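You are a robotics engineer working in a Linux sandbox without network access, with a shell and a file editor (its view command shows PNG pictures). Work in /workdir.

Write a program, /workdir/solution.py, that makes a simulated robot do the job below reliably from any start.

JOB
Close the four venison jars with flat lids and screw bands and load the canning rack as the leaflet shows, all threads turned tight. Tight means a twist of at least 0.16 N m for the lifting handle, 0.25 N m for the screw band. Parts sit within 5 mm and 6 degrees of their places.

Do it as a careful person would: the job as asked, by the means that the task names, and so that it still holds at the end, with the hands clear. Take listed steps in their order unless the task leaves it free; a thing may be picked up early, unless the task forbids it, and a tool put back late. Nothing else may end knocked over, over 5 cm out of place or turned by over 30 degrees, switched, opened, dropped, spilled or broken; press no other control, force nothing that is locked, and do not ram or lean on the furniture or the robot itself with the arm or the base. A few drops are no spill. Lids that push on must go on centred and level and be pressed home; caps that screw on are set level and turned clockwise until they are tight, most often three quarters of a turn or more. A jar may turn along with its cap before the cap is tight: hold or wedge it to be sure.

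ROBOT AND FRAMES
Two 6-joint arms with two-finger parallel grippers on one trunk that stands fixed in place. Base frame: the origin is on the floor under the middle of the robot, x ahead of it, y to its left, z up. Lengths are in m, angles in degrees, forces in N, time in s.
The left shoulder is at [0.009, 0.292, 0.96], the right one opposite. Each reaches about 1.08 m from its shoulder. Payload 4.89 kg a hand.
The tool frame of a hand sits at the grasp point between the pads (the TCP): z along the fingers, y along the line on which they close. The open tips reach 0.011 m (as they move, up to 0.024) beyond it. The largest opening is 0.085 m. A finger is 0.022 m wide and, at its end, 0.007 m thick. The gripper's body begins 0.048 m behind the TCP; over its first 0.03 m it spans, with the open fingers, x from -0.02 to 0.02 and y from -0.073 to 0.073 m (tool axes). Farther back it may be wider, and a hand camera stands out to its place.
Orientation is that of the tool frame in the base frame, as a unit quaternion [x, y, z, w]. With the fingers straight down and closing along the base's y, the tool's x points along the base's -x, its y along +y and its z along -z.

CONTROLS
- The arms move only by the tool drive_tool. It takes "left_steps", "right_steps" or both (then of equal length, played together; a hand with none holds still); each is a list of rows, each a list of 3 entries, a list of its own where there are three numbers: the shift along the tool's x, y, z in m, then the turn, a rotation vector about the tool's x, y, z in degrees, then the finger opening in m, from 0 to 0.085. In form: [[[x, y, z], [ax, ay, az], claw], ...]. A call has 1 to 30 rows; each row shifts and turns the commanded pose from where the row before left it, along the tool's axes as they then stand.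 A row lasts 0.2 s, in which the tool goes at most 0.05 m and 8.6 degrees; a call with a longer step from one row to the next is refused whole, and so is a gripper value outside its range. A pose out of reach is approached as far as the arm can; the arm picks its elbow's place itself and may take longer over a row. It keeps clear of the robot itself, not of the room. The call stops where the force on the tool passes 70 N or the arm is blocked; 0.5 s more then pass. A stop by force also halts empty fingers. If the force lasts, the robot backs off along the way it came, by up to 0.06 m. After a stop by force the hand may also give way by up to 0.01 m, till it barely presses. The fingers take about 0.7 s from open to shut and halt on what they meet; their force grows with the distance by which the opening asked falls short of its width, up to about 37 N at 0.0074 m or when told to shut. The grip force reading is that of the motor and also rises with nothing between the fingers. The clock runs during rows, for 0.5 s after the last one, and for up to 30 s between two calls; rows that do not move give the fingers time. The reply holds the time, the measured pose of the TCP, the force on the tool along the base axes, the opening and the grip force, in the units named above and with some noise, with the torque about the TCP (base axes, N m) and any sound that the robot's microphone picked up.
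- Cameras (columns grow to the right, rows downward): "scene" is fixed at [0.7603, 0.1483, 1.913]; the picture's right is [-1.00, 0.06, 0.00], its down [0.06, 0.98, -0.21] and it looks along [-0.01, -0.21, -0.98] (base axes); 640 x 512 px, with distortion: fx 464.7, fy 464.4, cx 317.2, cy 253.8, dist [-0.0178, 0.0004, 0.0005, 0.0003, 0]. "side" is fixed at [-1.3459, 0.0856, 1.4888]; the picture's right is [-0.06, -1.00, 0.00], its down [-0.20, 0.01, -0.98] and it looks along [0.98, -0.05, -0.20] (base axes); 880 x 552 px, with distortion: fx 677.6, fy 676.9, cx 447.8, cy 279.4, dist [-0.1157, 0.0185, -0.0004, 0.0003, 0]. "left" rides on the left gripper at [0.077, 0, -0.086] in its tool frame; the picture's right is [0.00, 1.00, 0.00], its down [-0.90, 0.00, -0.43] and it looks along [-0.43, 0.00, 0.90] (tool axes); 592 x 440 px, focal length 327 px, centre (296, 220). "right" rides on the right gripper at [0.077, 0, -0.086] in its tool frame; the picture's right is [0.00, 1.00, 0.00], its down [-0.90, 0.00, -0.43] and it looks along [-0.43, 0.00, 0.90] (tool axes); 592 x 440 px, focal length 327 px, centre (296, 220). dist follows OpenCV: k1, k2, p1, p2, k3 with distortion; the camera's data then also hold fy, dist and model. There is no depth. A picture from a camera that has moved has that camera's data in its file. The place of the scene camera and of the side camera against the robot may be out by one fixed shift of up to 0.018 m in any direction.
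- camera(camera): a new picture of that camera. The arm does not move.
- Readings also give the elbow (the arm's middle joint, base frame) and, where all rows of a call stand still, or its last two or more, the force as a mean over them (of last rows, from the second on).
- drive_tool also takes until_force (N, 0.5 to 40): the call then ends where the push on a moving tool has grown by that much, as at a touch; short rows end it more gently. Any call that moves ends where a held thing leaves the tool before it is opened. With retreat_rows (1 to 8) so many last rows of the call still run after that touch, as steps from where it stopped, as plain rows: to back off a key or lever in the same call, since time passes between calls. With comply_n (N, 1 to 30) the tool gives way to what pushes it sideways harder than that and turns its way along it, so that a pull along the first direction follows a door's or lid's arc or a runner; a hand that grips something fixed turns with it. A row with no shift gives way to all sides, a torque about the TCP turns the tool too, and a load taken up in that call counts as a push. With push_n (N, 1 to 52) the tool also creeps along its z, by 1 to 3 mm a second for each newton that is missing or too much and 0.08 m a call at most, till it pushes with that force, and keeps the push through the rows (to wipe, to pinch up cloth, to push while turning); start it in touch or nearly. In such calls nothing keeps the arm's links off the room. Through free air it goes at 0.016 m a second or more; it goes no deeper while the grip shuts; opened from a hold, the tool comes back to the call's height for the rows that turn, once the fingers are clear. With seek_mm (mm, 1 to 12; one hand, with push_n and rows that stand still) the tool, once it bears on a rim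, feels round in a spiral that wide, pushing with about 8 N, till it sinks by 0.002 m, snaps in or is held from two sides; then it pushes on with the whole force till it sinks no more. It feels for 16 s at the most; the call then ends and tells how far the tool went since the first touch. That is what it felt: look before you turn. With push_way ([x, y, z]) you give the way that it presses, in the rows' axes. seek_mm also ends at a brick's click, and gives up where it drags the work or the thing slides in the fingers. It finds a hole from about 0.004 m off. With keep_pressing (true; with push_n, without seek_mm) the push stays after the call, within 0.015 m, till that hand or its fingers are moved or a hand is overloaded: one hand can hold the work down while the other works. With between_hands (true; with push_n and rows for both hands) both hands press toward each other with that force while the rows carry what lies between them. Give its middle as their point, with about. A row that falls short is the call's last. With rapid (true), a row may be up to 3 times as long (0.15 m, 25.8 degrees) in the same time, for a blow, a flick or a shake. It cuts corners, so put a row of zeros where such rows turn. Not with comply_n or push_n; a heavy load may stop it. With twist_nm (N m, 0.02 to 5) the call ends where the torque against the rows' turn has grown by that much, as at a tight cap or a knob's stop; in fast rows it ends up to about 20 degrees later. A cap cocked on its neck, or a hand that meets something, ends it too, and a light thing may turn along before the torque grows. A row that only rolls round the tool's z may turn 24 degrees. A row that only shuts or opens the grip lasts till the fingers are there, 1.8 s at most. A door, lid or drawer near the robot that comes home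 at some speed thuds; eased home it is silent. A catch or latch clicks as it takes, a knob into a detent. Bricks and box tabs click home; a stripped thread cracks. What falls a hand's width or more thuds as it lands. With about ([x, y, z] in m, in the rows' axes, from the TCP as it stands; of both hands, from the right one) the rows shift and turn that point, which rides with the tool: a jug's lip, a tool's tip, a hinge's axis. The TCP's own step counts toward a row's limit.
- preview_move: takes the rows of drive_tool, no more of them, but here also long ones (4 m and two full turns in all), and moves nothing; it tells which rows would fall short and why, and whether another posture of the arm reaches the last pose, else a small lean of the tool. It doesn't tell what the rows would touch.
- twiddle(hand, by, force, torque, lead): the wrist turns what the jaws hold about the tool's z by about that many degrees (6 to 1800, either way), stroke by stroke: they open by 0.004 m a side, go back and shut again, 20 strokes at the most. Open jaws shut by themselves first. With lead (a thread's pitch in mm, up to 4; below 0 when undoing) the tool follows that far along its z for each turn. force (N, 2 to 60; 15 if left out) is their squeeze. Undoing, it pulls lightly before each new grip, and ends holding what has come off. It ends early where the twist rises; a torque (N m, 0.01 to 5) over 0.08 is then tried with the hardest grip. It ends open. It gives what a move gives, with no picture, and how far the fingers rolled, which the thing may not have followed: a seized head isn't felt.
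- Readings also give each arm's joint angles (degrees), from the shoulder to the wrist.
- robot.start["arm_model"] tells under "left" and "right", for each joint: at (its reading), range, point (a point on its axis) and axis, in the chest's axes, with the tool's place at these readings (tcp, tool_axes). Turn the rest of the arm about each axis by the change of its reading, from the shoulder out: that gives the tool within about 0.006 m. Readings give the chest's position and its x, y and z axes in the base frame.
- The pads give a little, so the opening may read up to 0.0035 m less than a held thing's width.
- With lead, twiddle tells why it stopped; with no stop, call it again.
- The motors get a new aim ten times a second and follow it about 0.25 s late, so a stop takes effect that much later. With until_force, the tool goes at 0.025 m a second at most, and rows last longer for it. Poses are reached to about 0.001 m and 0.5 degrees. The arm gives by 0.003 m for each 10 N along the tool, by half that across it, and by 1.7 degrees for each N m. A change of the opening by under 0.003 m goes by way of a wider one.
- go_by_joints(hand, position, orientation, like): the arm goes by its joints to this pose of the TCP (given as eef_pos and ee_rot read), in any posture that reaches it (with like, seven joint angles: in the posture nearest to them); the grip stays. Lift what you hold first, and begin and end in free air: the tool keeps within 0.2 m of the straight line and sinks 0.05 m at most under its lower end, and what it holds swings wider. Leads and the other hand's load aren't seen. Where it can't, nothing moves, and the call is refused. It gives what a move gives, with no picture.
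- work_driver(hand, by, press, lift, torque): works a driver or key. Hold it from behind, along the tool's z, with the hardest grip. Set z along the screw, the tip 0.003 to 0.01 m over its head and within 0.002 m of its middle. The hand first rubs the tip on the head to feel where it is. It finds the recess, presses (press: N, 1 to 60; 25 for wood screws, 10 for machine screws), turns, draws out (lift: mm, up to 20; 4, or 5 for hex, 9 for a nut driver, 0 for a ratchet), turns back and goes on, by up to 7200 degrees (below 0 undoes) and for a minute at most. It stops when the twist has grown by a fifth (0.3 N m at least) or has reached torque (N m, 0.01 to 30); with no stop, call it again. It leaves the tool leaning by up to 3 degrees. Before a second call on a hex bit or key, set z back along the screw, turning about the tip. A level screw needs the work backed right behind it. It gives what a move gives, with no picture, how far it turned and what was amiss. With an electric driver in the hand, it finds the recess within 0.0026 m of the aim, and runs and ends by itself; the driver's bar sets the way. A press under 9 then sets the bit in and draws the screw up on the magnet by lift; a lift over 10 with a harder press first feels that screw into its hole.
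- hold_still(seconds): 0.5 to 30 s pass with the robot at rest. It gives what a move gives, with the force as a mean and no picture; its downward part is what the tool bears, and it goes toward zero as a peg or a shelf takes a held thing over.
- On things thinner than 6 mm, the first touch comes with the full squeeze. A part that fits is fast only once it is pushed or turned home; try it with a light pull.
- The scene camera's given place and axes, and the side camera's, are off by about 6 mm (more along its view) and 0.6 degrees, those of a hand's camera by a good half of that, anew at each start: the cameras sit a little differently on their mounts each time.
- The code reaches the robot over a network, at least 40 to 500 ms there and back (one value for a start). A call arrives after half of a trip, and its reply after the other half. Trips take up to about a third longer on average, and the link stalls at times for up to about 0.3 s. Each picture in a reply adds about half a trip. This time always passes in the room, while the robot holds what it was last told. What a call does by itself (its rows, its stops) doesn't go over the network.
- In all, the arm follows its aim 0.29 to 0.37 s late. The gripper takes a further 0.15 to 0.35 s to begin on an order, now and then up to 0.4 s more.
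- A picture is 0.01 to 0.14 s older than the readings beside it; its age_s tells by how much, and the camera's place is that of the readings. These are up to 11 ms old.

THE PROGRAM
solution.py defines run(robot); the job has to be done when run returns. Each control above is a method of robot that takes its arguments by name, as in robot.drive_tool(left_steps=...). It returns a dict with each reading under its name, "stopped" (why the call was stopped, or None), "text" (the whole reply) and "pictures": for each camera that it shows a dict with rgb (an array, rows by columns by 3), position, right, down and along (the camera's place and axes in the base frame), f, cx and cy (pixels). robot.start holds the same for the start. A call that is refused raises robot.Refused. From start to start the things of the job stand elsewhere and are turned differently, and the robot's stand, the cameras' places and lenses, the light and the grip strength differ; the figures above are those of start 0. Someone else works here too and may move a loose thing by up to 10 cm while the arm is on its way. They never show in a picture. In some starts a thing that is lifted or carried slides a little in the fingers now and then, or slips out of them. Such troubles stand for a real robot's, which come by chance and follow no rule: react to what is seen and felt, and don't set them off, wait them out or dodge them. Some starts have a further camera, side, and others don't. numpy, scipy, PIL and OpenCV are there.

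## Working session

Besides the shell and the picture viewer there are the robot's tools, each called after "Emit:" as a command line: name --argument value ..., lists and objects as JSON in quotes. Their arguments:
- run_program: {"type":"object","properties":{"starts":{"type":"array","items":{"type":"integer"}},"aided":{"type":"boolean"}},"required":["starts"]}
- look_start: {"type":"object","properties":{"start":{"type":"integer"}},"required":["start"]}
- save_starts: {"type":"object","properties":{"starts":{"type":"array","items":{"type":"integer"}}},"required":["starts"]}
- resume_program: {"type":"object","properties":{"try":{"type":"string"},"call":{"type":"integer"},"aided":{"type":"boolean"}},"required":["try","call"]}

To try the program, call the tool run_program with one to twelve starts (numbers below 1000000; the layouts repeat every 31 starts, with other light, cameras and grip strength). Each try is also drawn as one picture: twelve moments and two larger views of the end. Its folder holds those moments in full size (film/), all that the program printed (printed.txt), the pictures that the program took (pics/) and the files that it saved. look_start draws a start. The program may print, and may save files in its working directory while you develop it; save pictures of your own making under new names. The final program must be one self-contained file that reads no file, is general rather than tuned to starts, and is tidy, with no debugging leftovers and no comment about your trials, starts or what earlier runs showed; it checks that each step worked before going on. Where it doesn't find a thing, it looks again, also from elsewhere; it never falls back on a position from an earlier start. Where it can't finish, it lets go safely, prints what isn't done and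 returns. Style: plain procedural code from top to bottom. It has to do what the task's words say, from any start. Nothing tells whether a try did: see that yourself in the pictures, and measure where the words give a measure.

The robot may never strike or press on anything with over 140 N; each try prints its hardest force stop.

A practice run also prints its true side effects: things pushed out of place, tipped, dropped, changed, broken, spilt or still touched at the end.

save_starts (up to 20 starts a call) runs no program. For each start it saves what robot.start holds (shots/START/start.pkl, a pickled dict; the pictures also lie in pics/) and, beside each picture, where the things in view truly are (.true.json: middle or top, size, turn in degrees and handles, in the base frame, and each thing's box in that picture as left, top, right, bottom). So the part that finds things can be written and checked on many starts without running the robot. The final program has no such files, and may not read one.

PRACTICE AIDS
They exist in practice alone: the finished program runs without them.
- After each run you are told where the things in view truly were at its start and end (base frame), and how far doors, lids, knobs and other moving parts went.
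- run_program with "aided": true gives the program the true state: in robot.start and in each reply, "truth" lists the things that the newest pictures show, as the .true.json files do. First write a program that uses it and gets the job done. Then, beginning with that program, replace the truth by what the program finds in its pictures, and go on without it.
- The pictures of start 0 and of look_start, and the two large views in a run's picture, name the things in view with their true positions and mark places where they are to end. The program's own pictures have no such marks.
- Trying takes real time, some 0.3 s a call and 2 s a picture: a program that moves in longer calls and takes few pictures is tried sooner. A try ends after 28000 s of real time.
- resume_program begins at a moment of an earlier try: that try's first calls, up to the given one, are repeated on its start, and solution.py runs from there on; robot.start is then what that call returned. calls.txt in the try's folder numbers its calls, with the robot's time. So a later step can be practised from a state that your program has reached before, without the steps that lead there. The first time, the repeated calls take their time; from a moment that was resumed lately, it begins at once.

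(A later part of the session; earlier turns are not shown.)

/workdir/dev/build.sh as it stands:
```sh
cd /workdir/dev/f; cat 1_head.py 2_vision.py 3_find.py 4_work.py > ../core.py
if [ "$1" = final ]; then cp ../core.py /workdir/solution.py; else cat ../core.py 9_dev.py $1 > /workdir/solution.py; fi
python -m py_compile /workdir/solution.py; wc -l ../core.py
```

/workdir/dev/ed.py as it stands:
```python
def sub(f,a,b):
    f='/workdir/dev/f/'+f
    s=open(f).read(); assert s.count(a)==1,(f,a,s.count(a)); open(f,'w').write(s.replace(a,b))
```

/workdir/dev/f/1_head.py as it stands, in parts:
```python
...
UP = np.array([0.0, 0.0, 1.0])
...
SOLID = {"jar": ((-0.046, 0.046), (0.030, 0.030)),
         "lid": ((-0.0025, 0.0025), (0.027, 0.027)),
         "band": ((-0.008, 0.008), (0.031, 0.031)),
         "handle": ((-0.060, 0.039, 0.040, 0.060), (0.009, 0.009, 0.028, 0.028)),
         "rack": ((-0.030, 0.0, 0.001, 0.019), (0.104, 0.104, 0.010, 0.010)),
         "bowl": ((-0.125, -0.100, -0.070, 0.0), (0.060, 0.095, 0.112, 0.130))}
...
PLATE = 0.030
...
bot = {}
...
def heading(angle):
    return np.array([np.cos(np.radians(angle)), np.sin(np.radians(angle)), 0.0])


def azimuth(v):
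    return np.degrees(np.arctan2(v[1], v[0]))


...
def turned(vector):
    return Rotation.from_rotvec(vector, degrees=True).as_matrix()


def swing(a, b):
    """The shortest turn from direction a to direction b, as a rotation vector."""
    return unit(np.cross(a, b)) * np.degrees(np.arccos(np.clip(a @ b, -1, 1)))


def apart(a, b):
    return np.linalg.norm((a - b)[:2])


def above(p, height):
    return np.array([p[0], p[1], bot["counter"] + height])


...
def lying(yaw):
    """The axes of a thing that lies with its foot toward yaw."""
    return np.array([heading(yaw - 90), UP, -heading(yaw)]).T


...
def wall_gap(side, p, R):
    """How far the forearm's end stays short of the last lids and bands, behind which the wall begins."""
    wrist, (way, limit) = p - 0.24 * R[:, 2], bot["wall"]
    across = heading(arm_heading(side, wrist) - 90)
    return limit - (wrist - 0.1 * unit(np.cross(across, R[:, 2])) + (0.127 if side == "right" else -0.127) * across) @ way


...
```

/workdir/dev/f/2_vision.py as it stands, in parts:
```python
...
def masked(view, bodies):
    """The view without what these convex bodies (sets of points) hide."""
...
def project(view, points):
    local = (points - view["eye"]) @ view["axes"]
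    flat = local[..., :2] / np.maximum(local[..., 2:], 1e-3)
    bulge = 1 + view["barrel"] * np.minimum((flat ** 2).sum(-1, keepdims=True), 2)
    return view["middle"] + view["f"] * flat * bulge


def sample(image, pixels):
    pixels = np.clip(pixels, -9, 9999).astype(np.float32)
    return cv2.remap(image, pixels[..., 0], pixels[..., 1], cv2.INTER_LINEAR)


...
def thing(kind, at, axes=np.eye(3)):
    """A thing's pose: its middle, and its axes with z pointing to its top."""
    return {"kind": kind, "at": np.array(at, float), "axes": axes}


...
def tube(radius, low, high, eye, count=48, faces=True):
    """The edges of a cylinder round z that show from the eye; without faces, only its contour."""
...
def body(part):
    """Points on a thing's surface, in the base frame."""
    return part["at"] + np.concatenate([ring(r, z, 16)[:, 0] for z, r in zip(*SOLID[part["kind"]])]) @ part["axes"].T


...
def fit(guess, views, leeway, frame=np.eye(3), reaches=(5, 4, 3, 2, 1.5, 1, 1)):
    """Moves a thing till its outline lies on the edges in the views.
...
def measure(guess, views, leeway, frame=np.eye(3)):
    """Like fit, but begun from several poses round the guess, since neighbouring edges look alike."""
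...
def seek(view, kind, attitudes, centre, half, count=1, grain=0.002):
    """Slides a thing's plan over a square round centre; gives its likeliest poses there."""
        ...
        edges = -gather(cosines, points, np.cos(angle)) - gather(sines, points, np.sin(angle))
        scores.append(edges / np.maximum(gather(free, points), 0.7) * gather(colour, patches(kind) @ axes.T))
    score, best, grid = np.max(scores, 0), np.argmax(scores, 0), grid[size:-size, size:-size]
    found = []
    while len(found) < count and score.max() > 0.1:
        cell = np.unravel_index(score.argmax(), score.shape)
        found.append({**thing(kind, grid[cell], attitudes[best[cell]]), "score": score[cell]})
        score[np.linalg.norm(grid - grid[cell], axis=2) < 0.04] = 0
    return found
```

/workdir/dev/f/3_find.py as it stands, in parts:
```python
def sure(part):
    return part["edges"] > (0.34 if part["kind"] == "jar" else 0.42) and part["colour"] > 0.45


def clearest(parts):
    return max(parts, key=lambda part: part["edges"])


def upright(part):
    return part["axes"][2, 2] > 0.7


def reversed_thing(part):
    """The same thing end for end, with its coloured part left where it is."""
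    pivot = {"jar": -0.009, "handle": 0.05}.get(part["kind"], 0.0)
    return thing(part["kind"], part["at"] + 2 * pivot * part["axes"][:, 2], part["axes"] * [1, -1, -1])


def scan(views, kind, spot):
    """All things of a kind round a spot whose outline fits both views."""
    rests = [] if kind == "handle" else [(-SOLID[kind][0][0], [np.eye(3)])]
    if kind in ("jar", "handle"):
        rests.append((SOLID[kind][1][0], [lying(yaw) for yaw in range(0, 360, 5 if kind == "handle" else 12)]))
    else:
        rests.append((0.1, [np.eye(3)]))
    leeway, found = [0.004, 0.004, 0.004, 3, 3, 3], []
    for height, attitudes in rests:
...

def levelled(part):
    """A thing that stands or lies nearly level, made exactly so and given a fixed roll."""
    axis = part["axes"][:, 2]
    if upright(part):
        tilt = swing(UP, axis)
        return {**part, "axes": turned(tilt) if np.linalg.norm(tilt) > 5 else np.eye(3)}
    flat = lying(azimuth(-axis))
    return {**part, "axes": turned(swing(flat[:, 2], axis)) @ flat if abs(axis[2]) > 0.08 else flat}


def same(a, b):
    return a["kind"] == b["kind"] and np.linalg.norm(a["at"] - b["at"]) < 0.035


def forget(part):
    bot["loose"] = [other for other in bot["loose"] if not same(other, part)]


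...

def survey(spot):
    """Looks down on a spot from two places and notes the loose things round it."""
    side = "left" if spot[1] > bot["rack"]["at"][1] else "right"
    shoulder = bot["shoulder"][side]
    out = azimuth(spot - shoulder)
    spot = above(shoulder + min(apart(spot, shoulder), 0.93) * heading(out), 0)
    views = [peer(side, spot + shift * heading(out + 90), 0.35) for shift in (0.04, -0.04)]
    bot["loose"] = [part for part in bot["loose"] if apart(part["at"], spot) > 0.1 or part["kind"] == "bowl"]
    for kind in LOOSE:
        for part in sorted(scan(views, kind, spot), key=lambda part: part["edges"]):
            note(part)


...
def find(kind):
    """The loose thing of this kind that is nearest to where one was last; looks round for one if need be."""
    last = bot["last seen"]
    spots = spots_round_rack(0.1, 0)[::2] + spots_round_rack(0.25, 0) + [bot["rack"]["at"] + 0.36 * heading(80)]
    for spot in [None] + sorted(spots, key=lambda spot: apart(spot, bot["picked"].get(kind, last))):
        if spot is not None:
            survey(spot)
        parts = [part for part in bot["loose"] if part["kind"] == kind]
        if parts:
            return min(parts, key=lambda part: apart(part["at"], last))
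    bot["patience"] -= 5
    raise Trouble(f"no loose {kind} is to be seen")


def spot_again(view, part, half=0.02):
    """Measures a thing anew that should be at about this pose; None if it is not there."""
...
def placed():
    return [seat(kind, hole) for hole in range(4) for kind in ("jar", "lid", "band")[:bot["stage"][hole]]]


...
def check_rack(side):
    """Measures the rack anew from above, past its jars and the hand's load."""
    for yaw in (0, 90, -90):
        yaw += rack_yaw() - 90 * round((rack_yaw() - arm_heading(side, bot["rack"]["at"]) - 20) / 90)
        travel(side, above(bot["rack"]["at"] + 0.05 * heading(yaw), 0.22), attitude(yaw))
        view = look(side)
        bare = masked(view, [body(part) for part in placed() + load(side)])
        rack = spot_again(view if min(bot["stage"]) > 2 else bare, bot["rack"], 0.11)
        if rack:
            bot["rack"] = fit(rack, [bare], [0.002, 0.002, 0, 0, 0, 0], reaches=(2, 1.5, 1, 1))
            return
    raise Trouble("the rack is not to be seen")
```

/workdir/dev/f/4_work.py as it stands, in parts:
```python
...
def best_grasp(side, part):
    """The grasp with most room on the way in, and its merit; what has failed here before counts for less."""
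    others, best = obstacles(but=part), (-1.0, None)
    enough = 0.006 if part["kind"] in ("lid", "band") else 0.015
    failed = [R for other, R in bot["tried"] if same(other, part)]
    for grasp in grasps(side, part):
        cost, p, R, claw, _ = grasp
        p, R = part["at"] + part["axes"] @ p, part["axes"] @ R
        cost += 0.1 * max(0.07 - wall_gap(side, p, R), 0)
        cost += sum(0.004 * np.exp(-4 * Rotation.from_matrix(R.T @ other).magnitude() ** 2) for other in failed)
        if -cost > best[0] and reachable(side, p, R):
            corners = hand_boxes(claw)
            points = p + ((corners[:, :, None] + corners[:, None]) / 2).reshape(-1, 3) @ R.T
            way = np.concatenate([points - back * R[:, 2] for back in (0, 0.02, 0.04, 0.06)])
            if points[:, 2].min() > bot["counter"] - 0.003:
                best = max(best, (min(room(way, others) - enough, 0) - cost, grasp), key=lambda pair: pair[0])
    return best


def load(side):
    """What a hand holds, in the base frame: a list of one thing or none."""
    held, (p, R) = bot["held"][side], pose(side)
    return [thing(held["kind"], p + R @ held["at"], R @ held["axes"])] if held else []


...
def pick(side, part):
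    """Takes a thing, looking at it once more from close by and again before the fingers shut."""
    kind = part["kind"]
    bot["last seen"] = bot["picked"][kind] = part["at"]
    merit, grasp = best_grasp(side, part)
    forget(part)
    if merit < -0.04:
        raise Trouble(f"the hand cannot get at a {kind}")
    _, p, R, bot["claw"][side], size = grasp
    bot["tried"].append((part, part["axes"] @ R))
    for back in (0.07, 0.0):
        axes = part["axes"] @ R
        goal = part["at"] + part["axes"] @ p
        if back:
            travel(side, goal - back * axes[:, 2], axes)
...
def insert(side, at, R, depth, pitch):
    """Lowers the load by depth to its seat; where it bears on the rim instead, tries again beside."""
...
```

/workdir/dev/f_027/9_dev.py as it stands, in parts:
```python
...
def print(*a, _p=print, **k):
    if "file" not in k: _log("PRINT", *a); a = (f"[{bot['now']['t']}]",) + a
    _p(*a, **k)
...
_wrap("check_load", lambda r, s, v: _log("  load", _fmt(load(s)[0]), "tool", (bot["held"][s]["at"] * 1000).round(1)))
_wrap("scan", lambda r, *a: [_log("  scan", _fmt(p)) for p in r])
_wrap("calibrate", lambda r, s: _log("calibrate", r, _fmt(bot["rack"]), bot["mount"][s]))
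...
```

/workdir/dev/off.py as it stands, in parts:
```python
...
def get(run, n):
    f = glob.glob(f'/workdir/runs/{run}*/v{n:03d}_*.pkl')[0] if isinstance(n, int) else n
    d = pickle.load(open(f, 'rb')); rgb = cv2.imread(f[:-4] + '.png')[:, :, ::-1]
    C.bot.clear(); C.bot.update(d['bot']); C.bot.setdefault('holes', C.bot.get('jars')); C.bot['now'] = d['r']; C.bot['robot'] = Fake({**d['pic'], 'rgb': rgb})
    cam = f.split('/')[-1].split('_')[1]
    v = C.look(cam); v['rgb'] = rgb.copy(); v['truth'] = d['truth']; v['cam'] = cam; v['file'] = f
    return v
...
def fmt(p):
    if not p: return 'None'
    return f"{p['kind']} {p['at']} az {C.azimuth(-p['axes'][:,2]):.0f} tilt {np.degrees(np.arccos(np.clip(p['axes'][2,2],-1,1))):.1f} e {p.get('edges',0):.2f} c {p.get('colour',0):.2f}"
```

View /tmp/a.png

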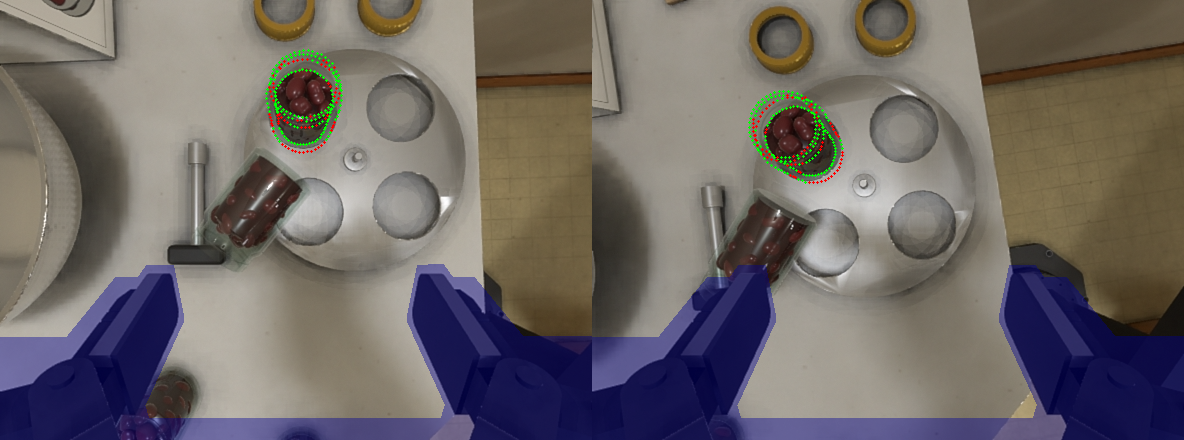

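```bash
cd /workdir/dev; cat > /tmp/e.py <<'E'
from ed import sub
sub('3_find.py','(0.34 if part["kind"] == "jar" else 0.42)','(0.35 if part["kind"] in ("jar", "rack") else 0.42)')
sub('3_find.py','fit(rack, [bare], [0.002, 0.002, 0, 0, 0, 0], reaches=(2, 1.5, 1, 1))','measure(rack, [bare], [0.004, 0.004, 0.001, 0, 0, 0])')
E
PYTHONPATH=/workdir/dev python /tmp/e.py && bash build.sh; cat > /tmp/t.py <<'E'
import sys,time; sys.path.insert(0,'/workdir/dev')
from off import *
a=get('027_start19',37); b=get('027_start19',38)
for v in (a,b): print([(t['centre'],t['tilt'],t['yaw']) for t in v['truth'] if 'jar' in t['name']][:1])
for v in (a,b):
    g=C.seek(v,'jar',[C.lying(y) for y in range(0,360,12)],C.above((a['eye']+b['eye'])/2,0.03),0.26,6); print([ (fmt(x)[:45],round(float(x['score']),2)) for x in g])
    T=[t for t in v['truth'] if 'jar' in t['name']][0]
    m=C.clearest(C.fit(C.thing('jar',T['centre'],C.lying(y)),[v],[0.004]*3+[3]*3) for y in range(0,360,10)); print(fmt(m))
for n in range(39,100):
    f=glob.glob(f'/workdir/runs/027_start19/v{n:03d}*survey.pkl')
    if f and n%2:
        v=get(None,f[0]); T=[(t['centre'],t['tilt']) for t in v['truth'] if 'jar' in t['name'] and t['tilt']>20]
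        if T: print(n,T)
E2=[]
for f in sorted(glob.glob('/workdir/runs/026*/v*checkrack.pkl')):
    v=get(None,f)
    if min(C.bot['stage'])<4 or 'start7/v1' in f: continue
    bare=C.masked(v,[C.body(p) for p in C.placed()]); tr=[t for t in v['truth'] if 'rack' in t['name']][0]['centre']
    r=C.spot_again(v,C.bot['rack'],0.11); q=C.measure(r,[bare],[0.004,0.004,0.001,0,0,0])
    E2.append(round(float(np.linalg.norm((q['at']-tr)[:2]*1000)),1))
print(E2)
E
python /tmp/t.py
```

```text
1122 ../core.py
[([0.671, 0.131, 0.974], 91, 0.0)]
[([0.671, 0.131, 0.974], 91, 0.0)]
[('jar [0.7067 0.0169 0.9434] az 132 tilt 90.0 e', 0.4), ('jar [0.6707 0.1189 0.9434] az -72 tilt 90.0 e', 0.29), ('jar [0.6887 0.1549 0.9434] az -48 tilt 90.0 e', 0.17), ('jar [0.7087 0.0989 0.9434] az -24 tilt 90.0 e', 0.16), ('jar [0.6327 0.1329 0.9434] az 180 tilt 90.0 e', 0.15), ('jar [0.6387 0.0929 0.9434] az -156 tilt 90.0 ', 0.11)]
jar [0.6718 0.13   0.9756] az -86 tilt 88.8 e 0.46 c 0.67
[('jar [0.6807 0.1189 0.9434] az -156 tilt 90.0 ', 0.38), ('jar [0.7127 0.0349 0.9434] az -168 tilt 90.0 ', 0.36), ('jar [0.6407 0.1269 0.9434] az -168 tilt 90.0 ', 0.16), ('jar [0.7207 0.1229 0.9434] az -12 tilt 90.0 e', 0.11)]
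jar [0.6722 0.1315 0.9727] az -83 tilt 85.1 e 0.47 c 0.74
49 [([0.703, 0.163, 0.955], 84)]
51 [([0.703, 0.163, 0.955], 84)]
53 [([0.703, 0.163, 0.955], 84)]
55 [([0.703, 0.163, 0.955], 84)]
57 [([0.703, 0.163, 0.955], 84)]
59 [([0.703, 0.163, 0.955], 84)]
61 [([0.703, 0.163, 0.955], 84)]
63 [([0.703, 0.163, 0.955], 84)]
65 [([0.703, 0.163, 0.955], 84)]
67 [([0.703, 0.163, 0.955], 84)]
69 [([0.703, 0.163, 0.955], 84)]
71 [([0.703, 0.163, 0.955], 84)]
73 [([0.703, 0.163, 0.955], 84)]
75 [([0.703, 0.163, 0.955], 84)]
77 [([0.703, 0.163, 0.955], 84)]
79 [([0.703, 0.163, 0.955], 84)]
81 [([0.703, 0.163, 0.955], 84)]
83 [([0.703, 0.163, 0.955], 84)]
85 [([0.703, 0.163, 0.955], 84)]
87 [([0.703, 0.163, 0.955], 84)]
89 [([0.703, 0.163, 0.955], 84)]
91 [([0.703, 0.163, 0.955], 84)]
93 [([0.703, 0.163, 0.955], 84)]
95 [([0.703, 0.163, 0.955], 84)]
97 [([0.703, 0.163, 0.955], 84)]
99 [([0.703, 0.163, 0.955], 84)]
[0.7, 0.9, 0.3, 0.6, 0.7, 0.3, 0.7, 0.6, 0.3, 0.6, 0.2, 0.2, 0.5, 0.4, 1.0, 0.7, 0.2, 0.8, 0.7, 0.6, 0.8, 0.3, 0.6, 0.4]
```

```bash
cd /workdir/dev; cat > g/cand.py <<'E'
import sys,time,inspect; sys.path.insert(0,'/workdir/dev')
from off import *
from multiprocessing import Pool
src=inspect.getsource(C.scan); i=src.index('    least = '); exec(src[:i]+'    return found\n',C.__dict__)
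def pairs(run):
    fs=sorted(glob.glob(f'/workdir/runs/{run}/v*survey.pkl')); return list(zip(fs[::2],fs[1::2]))
def job(ab):
    a=get(None,ab[0]); b=get(None,ab[1]); spot=C.above((a['eye']+b['eye'])/2,0); out=[]
    T=[t for t in a['truth']+b['truth'] if 'jar' in t['name']]
    r=C.scan([a,b],'jar',spot)
    for p in r:
        d=min([np.linalg.norm(p['at']-t['centre']) for t in T]+[1])
        out.append((ab[0][14:30],C.upright(p),round(d*1000),round(float(p['edges']),2),round(float(p['colour']),2),p['at'].round(3).tolist()))
    for t in a['truth']:
        if 'jar' in t['name'] and t['tilt']>20 and C.apart(np.array(t['centre']),spot)<0.2 and not any(np.linalg.norm(p['at']-t['centre'])<0.008 for p in r): out.append((ab[0][14:30],'missed',round(C.apart(np.array(t['centre']),spot),2),0,0,0))
    return out
J=pairs('027_start19')[6:22]+pairs('027_start20')[:11]+sum([pairs(f'026_start{k}')[:6] for k in (0,1,5,9,14)],[])
with Pool(2) as P: R=sum(P.map(job,J),[])
pickle.dump(R,open('/tmp/cand.pkl','wb'))
print('true lying',sorted(set((r[3],r[4],r[2]) for r in R if r[1] is not True and r[1]!='missed' and not r[1] and r[2]<8)))
print('missed',[(r[0],r[2]) for r in R if r[1]=='missed'])
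print('false'); [print('  ',r) for r in sorted([r for r in R if r[1]!='missed' and r[2]>=8 and r[3]>0.38 and r[4]>0.5],key=lambda r:-r[3])[:25]]
E
time python g/cand.py
```

```text
true lying [(0.36, 0.42, 5), (0.38, 0.52, 6), (0.4, 0.48, 4), (0.41, 0.7, 5), (0.41, 0.76, 2), (0.41, 0.82, 4), (0.41, 0.83, 4), (0.45, 0.8, 4), (0.5, 0.79, 3), (0.5, 0.8, 3)]
missed [('027_start19/v037', np.float64(0.07)), ('027_start19/v051', np.float64(0.13)), ('027_start19/v057', np.float64(0.14)), ('027_start19/v061', np.float64(0.13)), ('027_start19/v067', np.float64(0.17)), ('027_start19/v071', np.float64(0.17))]
false
   ('027_start19/v061', np.False_, 36, 0.47, 0.68, [0.693, 0.14, 0.929])
   ('027_start19/v051', np.True_, 10, 0.42, 0.86, [0.634, 0.105, 0.975])
   ('027_start20/v039', np.False_, 13, 0.41, 0.83, [0.609, 0.514, 0.932])
   ('026_start1/v015_', np.False_, 25, 0.41, 0.91, [0.386, 0.058, 0.939])
   ('026_start5/v023_', np.False_, 28, 0.4, 0.76, [0.384, 0.086, 0.937])
   ('026_start14/v025', np.True_, 14, 0.4, 0.92, [0.434, 0.406, 0.973])
   ('027_start19/v067', np.False_, 304, 0.39, 0.6, [1.001, 0.075, 0.952])
   ('027_start19/v071', np.False_, 317, 0.39, 0.57, [1.013, 0.078, 0.938])
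   ('027_start20/v046', np.False_, 13, 0.39, 0.89, [0.608, 0.514, 0.932])
   ('026_start9/v023_', np.False_, 28, 0.39, 0.78, [0.461, 0.157, 0.935])
real	6m4.933s
user	10m35.464s
sys	0m1.671s
```

```bash
cd /workdir/dev; python - <<'E'
s=open('/workdir/dev/f/3_find.py').read()
i=s.index('def scan('); j=s.index('def levelled(')
s=s[:i]+'''def merit(part):
    """How well a thing's outline fits, less a penalty where it would reach into the counter."""
    levels, radii = SOLID[part["kind"]]
    return part["edges"] - 15 * max(bot["counter"] + min(-levels[0], radii[0]) - 0.004 - part["at"][2], 0)


def shake(part, views, leeway):
    """Tries poses all round a poor fit and keeps the best: a fallen thing may rest at any slant."""
    for count, jolt in enumerate(np.random.default_rng(0).normal(size=(60, 6))):
        start = reversed_thing(part) if count % 5 == 0 and not upright(part) else part
        start = thing(part["kind"], start["at"] + 0.006 * jolt[:3], turned(10 * jolt[3:]) @ start["axes"])
        part = max(part, fit(start, views, leeway), key=merit)
    return part


def scan(views, kind, spot, lenience):
    """All things of a kind round a spot whose outline fits both views."""
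    rests = [] if kind == "handle" else [(-SOLID[kind][0][0], [np.eye(3)])]
    if kind in ("jar", "handle"):
        rests.append((SOLID[kind][1][0], [lying(yaw) for yaw in range(0, 360, 5 if kind == "handle" else 12)]))
    else:
        rests.append((0.1, [np.eye(3)]))
    edges, colour = (0.42, 0.72) if kind == "jar" else (0.53, 0.6)
    guesses = [(view, guess) for height, attitudes in rests for view in views
               for guess in seek(view, kind, attitudes, above(spot, height), 0.26, 6)]
    leeway, found = [0.004, 0.004, 0.004, 3, 3, 3], []
    for view, guess in guesses:
        if any(apart(guess["at"], part["at"]) < 0.01 and part["edges"] > 0.5 for part in found):
            continue
        ray = guess["at"] - view["eye"]
        starts = [thing(kind, guess["at"] + lift * ray / ray[2], guess["axes"]) for lift in (0, 0.016, PLATE)]
        if kind == "jar" and not upright(guess):
            starts += [reversed_thing(start) for start in starts]
        part = max((fit(start, views, leeway) for start in starts), key=merit)
        explained = any(same(part, other) and merit(other) > edges for other in found + placed_jars())
        if kind == "jar" and merit(part) < 0.47 and part["colour"] > 0.4 and not explained:
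            part = shake(part, views, leeway)
        if part["edges"] > 0.3 and part["colour"] > 0.4:
            found.append(max(part, measure(part, views, leeway), key=merit))
    return [part for part in found if merit(part) > edges - lenience and part["colour"] > colour - 3 * lenience]


'''.replace(' + placed_jars()','')+s[j:]
open('/workdir/dev/f/3_find.py','w').write(s)
from ed import sub
sub('3_find.py','def survey(spot):','def survey(spot, lenience=0.0):')
sub('3_find.py','sorted(scan(views, kind, spot), key=lambda part: part["edges"])','sorted(scan(views, kind, spot, lenience), key=merit)')
sub('3_find.py','''    for spot in [None] + sorted(spots, key=lambda spot: apart(spot, bot["picked"].get(kind, last))):
        if spot is not None:
            survey(spot)
''','''    spots.sort(key=lambda spot: apart(spot, bot["picked"].get(kind, last)))
    for spot, lenience in [(None, 0)] + [(spot, lenience) for lenience in (0, 0.04) for spot in spots]:
        if spot is not None:
            survey(spot, lenience)
''')
sub('4_work.py','    merit, grasp = best_grasp(side, part)','    worth, grasp = best_grasp(side, part)')
sub('4_work.py','    if merit < -0.04:','    if worth < -0.04:')
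sub('4_work.py','and its merit;','and its worth;')
E
bash build.sh; sed -i "s/src=inspect.*/pass/; s/r=C.scan(\[a,b\],'jar',spot)/t0=time.time(); r=C.scan([a,b],'jar',spot,0.08); out.append((ab[0][14:30],'time',time.time()-t0,0,0,0))/; s/round(float(p\['edges'\]),2)/round(float(C.merit(p)),2)/; s/^pickle.dump(R.*/print('time',np.percentile([r[2] for r in R if r[1]=='time'],[50,90,100])); R=[r for r in R if r[1]!='time']/" g/cand.py; time python g/cand.py
```

```text
1134 ../core.py
time [15.3698 39.3223 54.4972]
true lying [(0.34, 0.71, 5), (0.36, 0.89, 7), (0.41, 0.82, 4), (0.41, 0.83, 4), (0.43, 0.65, 4), (0.45, 0.8, 4), (0.47, 0.7, 4), (0.49, 0.56, 3), (0.5, 0.79, 3), (0.5, 0.8, 3)]
missed [('027_start19/v037', np.float64(0.07)), ('027_start19/v061', np.float64(0.13)), ('027_start19/v067', np.float64(0.17)), ('027_start19/v071', np.float64(0.17))]
false
   ('027_start19/v061', np.False_, 28, 0.47, 0.59, [0.696, 0.141, 0.939])
   ('026_start5/v025_', np.True_, 16, 0.46, 0.89, [0.426, 0.222, 0.955])
   ('027_start20/v025', np.True_, 14, 0.43, 0.99, [0.477, 0.294, 0.947])
   ('027_start19/v051', np.True_, 10, 0.42, 0.86, [0.634, 0.105, 0.975])
   ('027_start19/v037', np.False_, 31, 0.41, 0.66, [0.678, 0.133, 0.943])
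   ('027_start19/v055', np.True_, 24, 0.41, 0.57, [0.686, 0.18, 0.952])
   ('027_start20/v025', np.True_, 15, 0.41, 0.8, [0.398, 0.484, 0.965])
   ('026_start14/v023', np.True_, 12, 0.41, 0.69, [0.431, 0.403, 0.948])
   ('027_start19/v061', np.False_, 363, 0.4, 0.57, [1.063, 0.116, 0.948])
   ('027_start19/v071', np.True_, 13, 0.4, 0.57, [0.71, 0.041, 0.96])
   ('027_start19/v073', np.True_, 20, 0.4, 0.6, [0.714, 0.154, 0.941])
   ('027_start19/v073', np.True_, 16, 0.4, 0.68, [0.7, 0.172, 0.942])
   ('026_start1/v023_', np.False_, 28, 0.4, 0.52, [0.381, 0.07, 0.951])
   ('027_start19/v055', np.False_, 9, 0.39, 0.78, [0.702, 0.17, 0.96])
   ('027_start19/v071', np.False_, 297, 0.39, 0.64, [0.995, 0.071, 0.945])
   ('027_start20/v039', np.False_, 10, 0.39, 0.84, [0.609, 0.515, 0.952])
   ('026_start1/v019_', np.False_, 458, 0.39, 0.61, [0.893, 0.021, 0.954])
   ('026_start1/v023_', np.True_, 10, 0.39, 0.96, [0.458, 0.176, 0.951])
   ('026_start5/v023_', np.False_, 22, 0.39, 0.76, [0.387, 0.088, 0.941])
   ('026_start14/v023', np.False_, 19, 0.39, 0.61, [0.423, 0.404, 0.946])
real	9m34.671s
user	17m12.592s
sys	0m1.550s
```

```bash
cd /workdir/dev; cat > /tmp/t.py <<'E'
import sys; sys.path.insert(0,'/workdir/dev')
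from off import *
ims=[]
for run,n in (('027_start19',37),('027_start19',61),('027_start20',46),('026_start5',25),('026_start1',23),('026_start14',23)):
    v=get(run,n); l=v['light']; red=l[...,0]-l[...,1]; yellow=l[...,1]-l[...,2]; dark=v['median']-l.mean(-1)
    old=np.clip(np.minimum((red-0.09)/0.12,(0.24-yellow)/0.08),0,1)
    new=np.clip(np.min([(red+0.25*dark-0.16)/0.08,(red-0.02)/0.04,(0.26-yellow)/0.08],0),0,1)
    g=lambda m:np.repeat((m*255).astype(np.uint8)[...,None],3,2)
    ims.append(np.hstack([v['rgb'][:,:,::-1],g(old),g(new)]))
im=np.hstack([np.vstack(ims[:3]),np.vstack(ims[3:])]); cv2.imwrite('/tmp/a.png',cv2.resize(im,None,fx=.56,fy=.56,interpolation=cv2.INTER_AREA))
E
python /tmp/t.py
```

```text
(no output)
```

View /tmp/a.png

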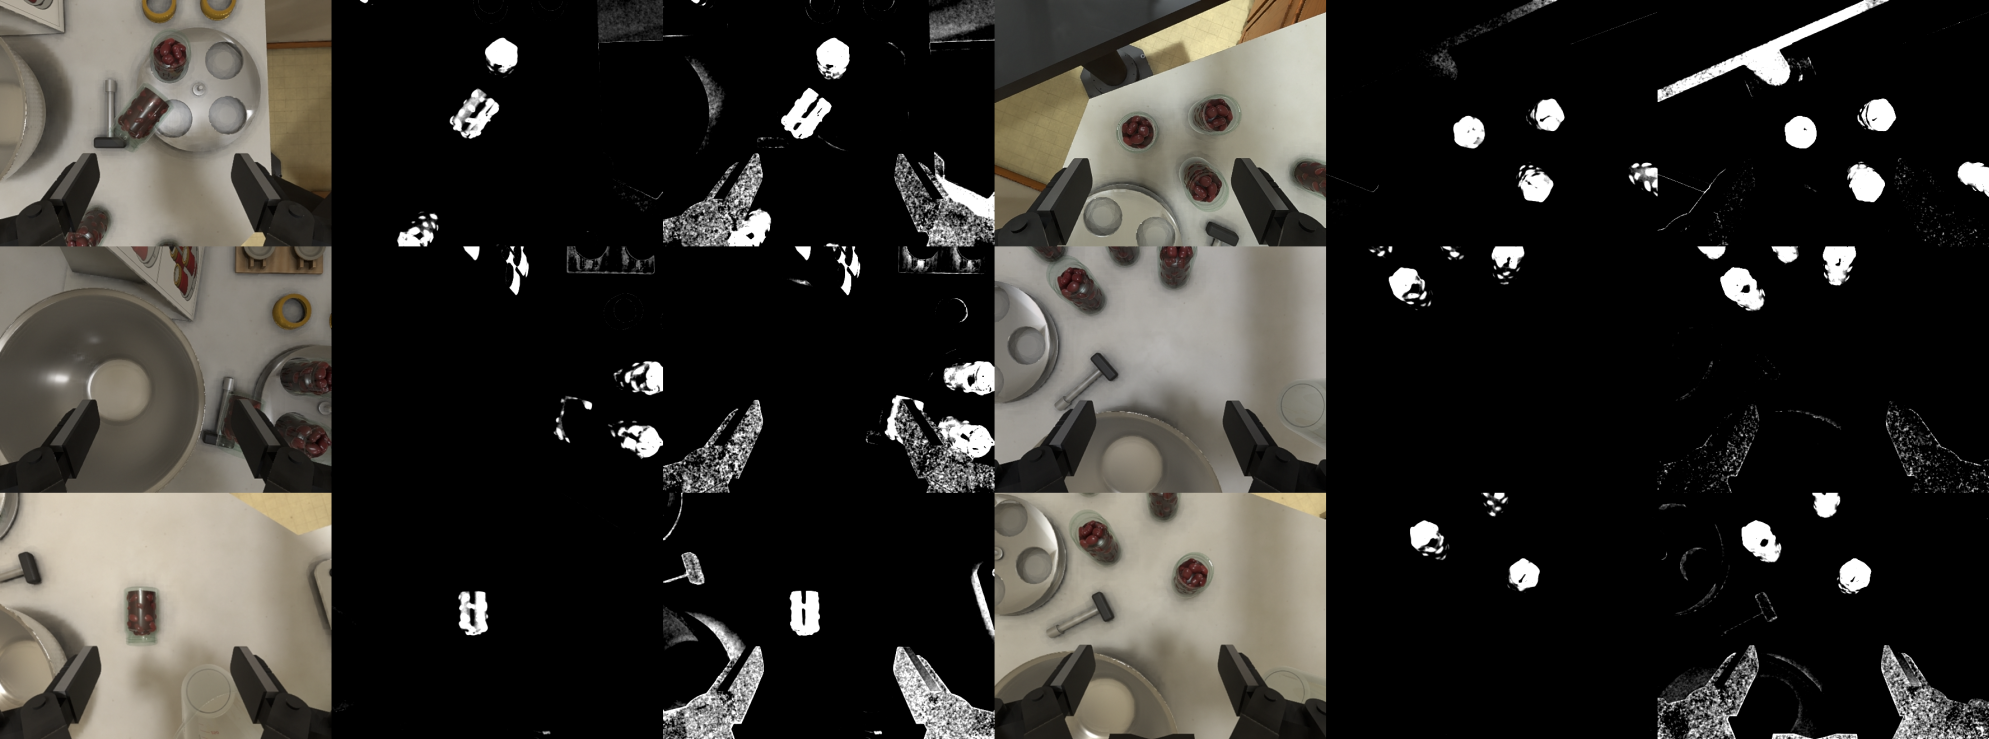

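```bash
cd /workdir/dev; cat > /tmp/t.py <<'E'
import sys,time; sys.path.insert(0,'/workdir/dev')
from off import *
from multiprocessing import Pool
def contrast(part,views):
    tot=n=0;N=0
    for v in views:
        c=C.tube(0.0235,-0.0385,0.0205,(v['eye']-part['at'])@part['axes'],faces=False).mean(1)
        m=-0.009*C.UP
        px=C.project(v,part['at']+(m+(c-m)*np.array([0.85,1.25])[:,None,None])@part['axes'].T)
        l=C.sample(v['light'],px).mean(-1); f=C.sample(v['free'],px).min(0)
        tot+=(np.clip((l[1]-l[0])/0.4,-1,1)*f).sum(); n+=f.sum(); N+=len(f)
    return tot/max(n,0.5*N)
def job(a):
    run,n=a; A=get(run,n); B=get(run,n+1); V=[A,B]; rng=np.random.default_rng(1); out=[]
    for t in A['truth']:
        if 'jar' not in t['name']: continue
        c=np.array(t['centre'])
        if C.apart(c,A['eye'])>0.22: continue
        P=[]
        for k in range(120):
            ax=C.lying(rng.uniform(0,360)) if k%4 else np.eye(3)
            P.append(C.fit(C.thing('jar',c+rng.normal(size=3)*(0.002 if k%2 else 0.012),C.turned(rng.normal(size=3)*5)@ax),V,[0.004]*3+[3]*3))
        ok=lambda p: np.linalg.norm(p['at']-c)<0.006 and abs(np.degrees(np.arccos(p['axes'][2,2]))-t['tilt'])<12
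        for p in P: p['k']=contrast(p,V)
        f=lambda S:(lambda p:f"e {p['edges']:.2f} c {p['colour']:.2f} k {p['k']:.2f} d {np.linalg.norm(p['at']-c)*1000:.0f}")(max(S,key=lambda p:C.merit(p)+0.3*p['k'])) if S else None
        out.append(f"{run} {n} tilt {t['tilt']} off {C.apart(c,A['eye']):.2f} | good {f([p for p in P if ok(p)])} | bad {f([p for p in P if not ok(p) and np.linalg.norm(p['at']-c)>0.009])}")
    return out
with Pool(2) as P:
    for r in P.map(job,[('027_start19',37),('027_start19',49),('027_start19',55),('027_start20',46),('026_start5',25),('026_start1',23),('026_start14',23),('027_start20',25)]): print('\n'.join(r))
E
time python /tmp/t.py
```

```text
027_start19 37 tilt 91 off 0.04 | good e 0.43 c 0.70 k 0.94 d 2 | bad e 0.38 c 0.61 k 0.65 d 9
027_start19 37 tilt 0 off 0.10 | good e 0.50 c 0.95 k 0.96 d 2 | bad e 0.31 c 0.88 k 0.94 d 16
027_start19 37 tilt 0 off 0.22 | good None | bad e 0.14 c 0.20 k 0.30 d 13
027_start19 49 tilt 0 off 0.19 | good e 0.15 c 0.10 k 0.62 d 4 | bad e 0.29 c 0.23 k 0.50 d 11

027_start20 46 tilt 90 off 0.04 | good e 0.41 c 0.78 k 0.94 d 2 | bad e 0.30 c 0.76 k 0.63 d 12
026_start5 25 tilt 0 off 0.03 | good e 0.32 c 0.99 k 0.90 d 4 | bad e 0.40 c 0.92 k 0.93 d 15
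026_start5 25 tilt 0 off 0.11 | good e 0.56 c 0.89 k 0.94 d 1 | bad e 0.41 c 0.93 k 0.84 d 9
026_start5 25 tilt 0 off 0.08 | good e 0.51 c 0.81 k 0.97 d 2 | bad e 0.38 c 0.66 k 0.93 d 10
026_start1 23 tilt 0 off 0.18 | good e 0.38 c 0.84 k 0.96 d 5 | bad e 0.34 c 0.87 k 0.90 d 20
026_start1 23 tilt 0 off 0.17 | good e 0.44 c 0.83 k 0.99 d 1 | bad e 0.38 c 0.88 k 0.84 d 22
026_start14 23 tilt 0 off 0.16 | good None | bad e 0.33 c 0.89 k 0.92 d 18
026_start14 23 tilt 0 off 0.20 | good e 0.39 c 0.64 k 1.00 d 2 | bad e 0.33 c 0.57 k 0.98 d 9
026_start14 23 tilt 0 off 0.08 | good None | bad e 0.39 c 0.95 k 0.95 d 18
027_start20 25 tilt 0 off 0.08 | good e 0.41 c 0.98 k 0.72 d 3 | bad e 0.35 c 0.96 k 0.92 d 11
027_start20 25 tilt 0 off 0.08 | good e 0.43 c 1.00 k 0.97 d 4 | bad e 0.41 c 0.98 k 0.79 d 14
real	0m38.366s
user	1m10.698s
sys	0m0.152s
```

```bash
cd /workdir/dev; python - <<'E'
s=open('/workdir/dev/f/3_find.py').read()
i=s.index('def merit('); j=s.index('def scan(')
s=s[:i]+'''def sunk(part):
    """How far a thing would reach into the counter."""
    levels, radii = SOLID[part["kind"]]
    return max(bot["counter"] + min(-levels[0], radii[0]) - 0.004 - part["at"][2], 0)


def merit(part):
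    return part["edges"] - 15 * sunk(part)


def meat_contrast(jar, views):
    """How much darker the views are just inside the contour of a jar's meat than just outside."""
    steps = []
    for view in views:
        contour = tube(0.0235, -0.0295, 0.0295, (view["eye"] - jar["at"]) @ jar["axes"], faces=False).mean(1)
        pixels = project(view, jar["at"] + (np.multiply.outer([0.85, 1.2], contour) - 0.009 * UP) @ jar["axes"].T)
        inside, outside = sample(view["light"], pixels).mean(-1)
        steps.append(np.mean(np.clip(outside - inside, -0.5, 0.5) * sample(view["free"], pixels).min(0)))
    return sum(steps) - 15 * sunk(jar)


def slanted_jar(jar, views):
    """Starts for fitting a jar that rests at any slant: the pose near this one that best covers its dark meat."""
    best = meat_contrast(jar, views)
    for jolt in np.random.default_rng(0).normal(size=(1500, 6)) * np.geomspace(1.5, 0.2, 1500)[:, None]:
        trial = thing("jar", jar["at"] + jolt[:3] * [0.005, 0.005, 0.01], turned(12 * jolt[3:]) @ jar["axes"])
        best, jar = max((best, jar), (meat_contrast(trial, views), trial), key=lambda pair: pair[0])
    return [thing("jar", jar["at"] + lift * UP, jar["axes"]) for lift in (-0.006, 0, 0.006)]


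'''+s[j:]
open('/workdir/dev/f/3_find.py','w').write(s)
from ed import sub
sub('3_find.py','''        if kind == "jar" and not upright(guess):
            starts += [reversed_thing(start) for start in starts]
        part = max((fit(start, views, leeway) for start in starts), key=merit)
        explained = any(same(part, other) and merit(other) > edges for other in found)
        if kind == "jar" and merit(part) < 0.47 and part["colour"] > 0.4 and not explained:
            part = shake(part, views, leeway)
        if part["edges"] > 0.3 and part["colour"] > 0.4:
            found.append(max(part, measure(part, views, leeway), key=merit))
''','''        if kind == "jar" and not upright(guess):
            if any(apart(starts[1]["at"], part["at"]) < 0.035 and merit(part) > 0.47 for part in found):
                continue
            starts += slanted_jar(starts[1], views)
            starts += [reversed_thing(start) for start in starts]
        part = max((fit(start, views, leeway) for start in starts), key=merit)
        if part["edges"] > 0.3 and part["colour"] > 0.4:
            ends = [part, reversed_thing(part)] if kind == "jar" and not upright(part) else [part]
            found.append(max([part] + [measure(end, views, leeway) for end in ends], key=merit))
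''')
E
bash build.sh; sed -i "s/^J=.*/J=pairs('027_start19')[6:22]+pairs('027_start20')[4:11]+sum([pairs(f'026_start{k}')[3:6] for k in (0,1,5,9,14)],[])/" g/cand.py; time python g/cand.py
```

```text
1150 ../core.py
time [12.8976 22.8774 28.1011]
true lying [(0.35, 0.7, 5), (0.36, 0.72, 4), (0.37, 0.75, 2), (0.37, 0.8, 6), (0.38, 0.67, 5), (0.39, 0.79, 2), (0.4, 0.48, 4), (0.4, 0.7, 6), (0.4, 0.76, 1), (0.41, 0.77, 2), (0.41, 0.78, 1), (0.41, 0.78, 2), (0.41, 0.83, 4), (0.42, 0.68, 3), (0.43, 0.69, 2), (0.45, 0.72, 2), (0.45, 0.72, 3), (0.45, 0.8, 4), (0.5, 0.79, 5), (0.5, 0.8, 3), (0.52, 0.5, 2), (0.52, 0.52, 2)]
missed [('027_start19/v051', np.float64(0.13)), ('027_start19/v061', np.float64(0.13)), ('027_start19/v067', np.float64(0.17)), ('027_start19/v071', np.float64(0.17))]
false
   ('026_start9/v025_', np.True_, 17, 0.49, 0.93, [0.542, 0.247, 0.945])
   ('026_start0/v023_', np.True_, 11, 0.43, 0.64, [0.476, 0.196, 0.949])
   ('026_start5/v025_', np.True_, 10, 0.43, 0.94, [0.422, 0.216, 0.954])
   ('027_start19/v051', np.True_, 10, 0.42, 0.86, [0.634, 0.105, 0.975])
   ('027_start19/v061', np.False_, 31, 0.42, 0.55, [0.695, 0.137, 0.94])
   ('027_start19/v071', np.False_, 304, 0.41, 0.52, [1.001, 0.077, 0.96])
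   ('027_start19/v071', np.True_, 22, 0.41, 0.58, [0.7, 0.037, 0.944])
   ('027_start19/v037', np.False_, 12, 0.39, 0.69, [0.673, 0.129, 0.963])
   ('027_start19/v071', np.True_, 21, 0.39, 0.59, [0.699, 0.035, 0.945])
   ('026_start0/v023_', np.False_, 14, 0.39, 0.63, [0.555, 0.135, 0.947])
real	4m22.531s
user	8m10.420s
sys	0m1.050s
```

```bash
cd /workdir/dev; cat > /tmp/e.py <<'E'
from ed import sub
sub('3_find.py','''def sunk(part):
    """How far a thing would reach into the counter."""
    levels, radii = SOLID[part["kind"]]
    return max(bot["counter"] + min(-levels[0], radii[0]) - 0.004 - part["at"][2], 0)


def merit(part):
    return part["edges"] - 15 * sunk(part)
''','''def sunk(jar):
    """How far a jar would reach into the counter."""
    axis = jar["axes"][:, 2]
    return max(bot["counter"] + 0.046 * abs(axis[2]) + 0.030 * np.hypot(*axis[:2]) - 0.006 - jar["at"][2], 0)


def merit(part):
    return part["edges"] - (15 * sunk(part) if part["kind"] == "jar" else 0)
''')
sub('3_find.py','(0.42, 0.72) if kind','(0.42, 0.68) if kind')
E
PYTHONPATH=/workdir/dev python /tmp/e.py && bash build.sh; sed -i 's/^_wrap("scan", lambda r, \*a:/_wrap("best_grasp", lambda r, s, p: r[1] and _sys._getframe(2).f_code.co_name == "pick" and _log("  grasp", p["kind"], round(r[0], 4), "gap", round(wall_gap(s, p["at"] + p["axes"] @ r[1][1], p["axes"] @ r[1][2]), 3), "lean", round(np.linalg.norm(swing(-UP, p["axes"] @ r[1][2][:, 2]))), "to", round(azimuth(p["axes"] @ r[1][2][:, 2]))))\n&/' f/9_dev.py; bash build.sh; cat > /tmp/t.py <<'E'
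import sys; sys.path.insert(0,'/workdir/dev')
from off import *
for run in sorted(glob.glob('/workdir/runs/02[67]_*')):
    f=sorted(glob.glob(run+'/s0*.pkl'))[0]; C.bot.clear(); C.bot.update(pickle.load(open(f,'rb'))['bot']); C.bot.setdefault('holes',C.bot.get('jars')); C.bot.setdefault('tried',[])
    P=np.array([p['at'] for p in C.bot['loose'] if p['kind'] in('lid','band')]); u=C.heading(C.azimuth(P.mean(0)-C.bot['rack']['at'])); C.bot['wall']=u,(P@u).max()
    o=[]
    for kind in ('lid','band'):
      for p in sorted([q for q in C.bot['loose'] if q['kind']==kind],key=lambda q:C.apart(q['at'],C.bot['rack']['at'])):
        w,g=C.best_grasp('right',p); R=p['axes']@g[2]; C.forget(p)
        o.append(f"{w*1000:.0f}/{C.wall_gap('right',p['at']+g[1],R)*1000:.0f}/{np.linalg.norm(C.swing(-C.UP,R[:,2])):.0f}/{C.azimuth(R[:,2]):.0f}")
    print(run[-7:],' '.join(o))
E
python /tmp/t.py
```

```text
1150 ../core.py
1150 ../core.py
_start0 -0/151/26/-23 -0/138/26/-19 -0/80/26/-27 -1/81/34/-12 -0/232/26/-17 -0/237/26/-22 -0/164/26/-27 -0/82/26/-35
_start1 -0/125/25/-24 -0/125/26/-19 -1/79/34/-28 -1/79/34/-23 -0/213/26/-17 -0/226/25/-21 -0/159/26/-27 -0/73/26/-35
start10 -0/126/25/-15 -0/100/26/-1 -1/81/34/-20 -0/69/42/-5 -0/234/26/-12 -0/199/26/-8 -0/161/25/-19 -0/68/26/-25
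start11 -0/143/26/-18 -0/113/26/-4 -0/73/26/-23 -0/75/38/-8 -0/216/26/-12 -0/234/26/-17 -0/173/26/-22 -0/92/26/-29
start12 -0/166/26/-21 -0/136/29/-6 -0/99/25/-26 -0/98/39/-11 -0/257/26/-16 -0/278/26/-22 -0/196/26/-25 -0/125/26/-32
start13 -0/126/26/-20 -0/124/26/-16 -1/79/34/-24 -0/70/36/-8 -0/201/25/-10 -0/220/26/-18 -0/140/26/-24 -0/70/26/-30
start14 -0/109/26/-11 -0/101/26/4 -1/73/34/-30 -1/76/37/-15 -0/195/26/-4 -0/204/25/-7 -0/120/26/-15 -1/70/34/-36
start15 -0/149/26/-19 -0/135/26/-15 -0/78/26/-23 -1/79/34/-7 -0/232/26/-14 -0/238/25/-19 -0/176/25/-26 -0/80/26/-30
_start5 -0/145/26/-24 -0/136/26/-19 -0/73/26/-28 -1/89/34/-23 -0/226/26/-14 -0/254/26/-21 -0/174/26/-30 -0/88/26/-34
_start7 -0/150/26/-17 -0/122/29/-3 -0/83/25/-22 -0/80/38/-8 -0/238/26/-11 -0/266/26/-16 -0/201/26/-25 -0/102/26/-27
_start8 -0/134/25/-17 -0/112/25/-15 -0/70/26/-38 -1/75/34/-35 -0/211/26/-10 -0/225/26/-16 -0/156/26/-22 -1/90/34/-28
_start9 -0/104/26/-17 -0/97/25/-14 -1/79/42/-22 -1/74/42/-21 -0/184/26/-9 -0/205/25/-13 -0/138/26/-20 -1/87/34/-25
start16 -0/132/26/-17 -0/102/26/-3 -1/89/34/-23 -1/72/35/-23 -0/215/26/-11 -0/231/26/-16 -0/145/26/-24 -0/71/26/-28
start17 -0/149/26/-27 -0/143/26/-22 -0/76/26/-31 -0/70/26/-26 -0/242/26/-19 -0/185/26/-32 -0/97/26/-37
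start18 -0/162/26/-25 -0/158/26/-21 -0/91/26/-29 -0/86/25/-25 -0/247/26/-19 -0/240/26/-25 -0/171/26/-31 -0/83/25/-36
start19 -0/138/26/-19 -0/120/26/-3 -1/91/34/-23 -0/74/35/-7 -0/251/26/-16 -0/227/25/-12 -0/181/26/-24 -0/92/26/-30
start20 -0/122/26/-12 -0/94/25/3 -1/78/34/-17 -1/84/42/-17 -0/210/26/-7 -0/238/26/-9 -0/165/25/-17 -0/84/26/-21
start21 -0/117/26/-17 -0/110/25/-14 -1/71/34/-22 -1/88/42/-22 -0/214/26/-7 -0/227/26/-12 -0/128/26/-21 -1/72/34/-27
```

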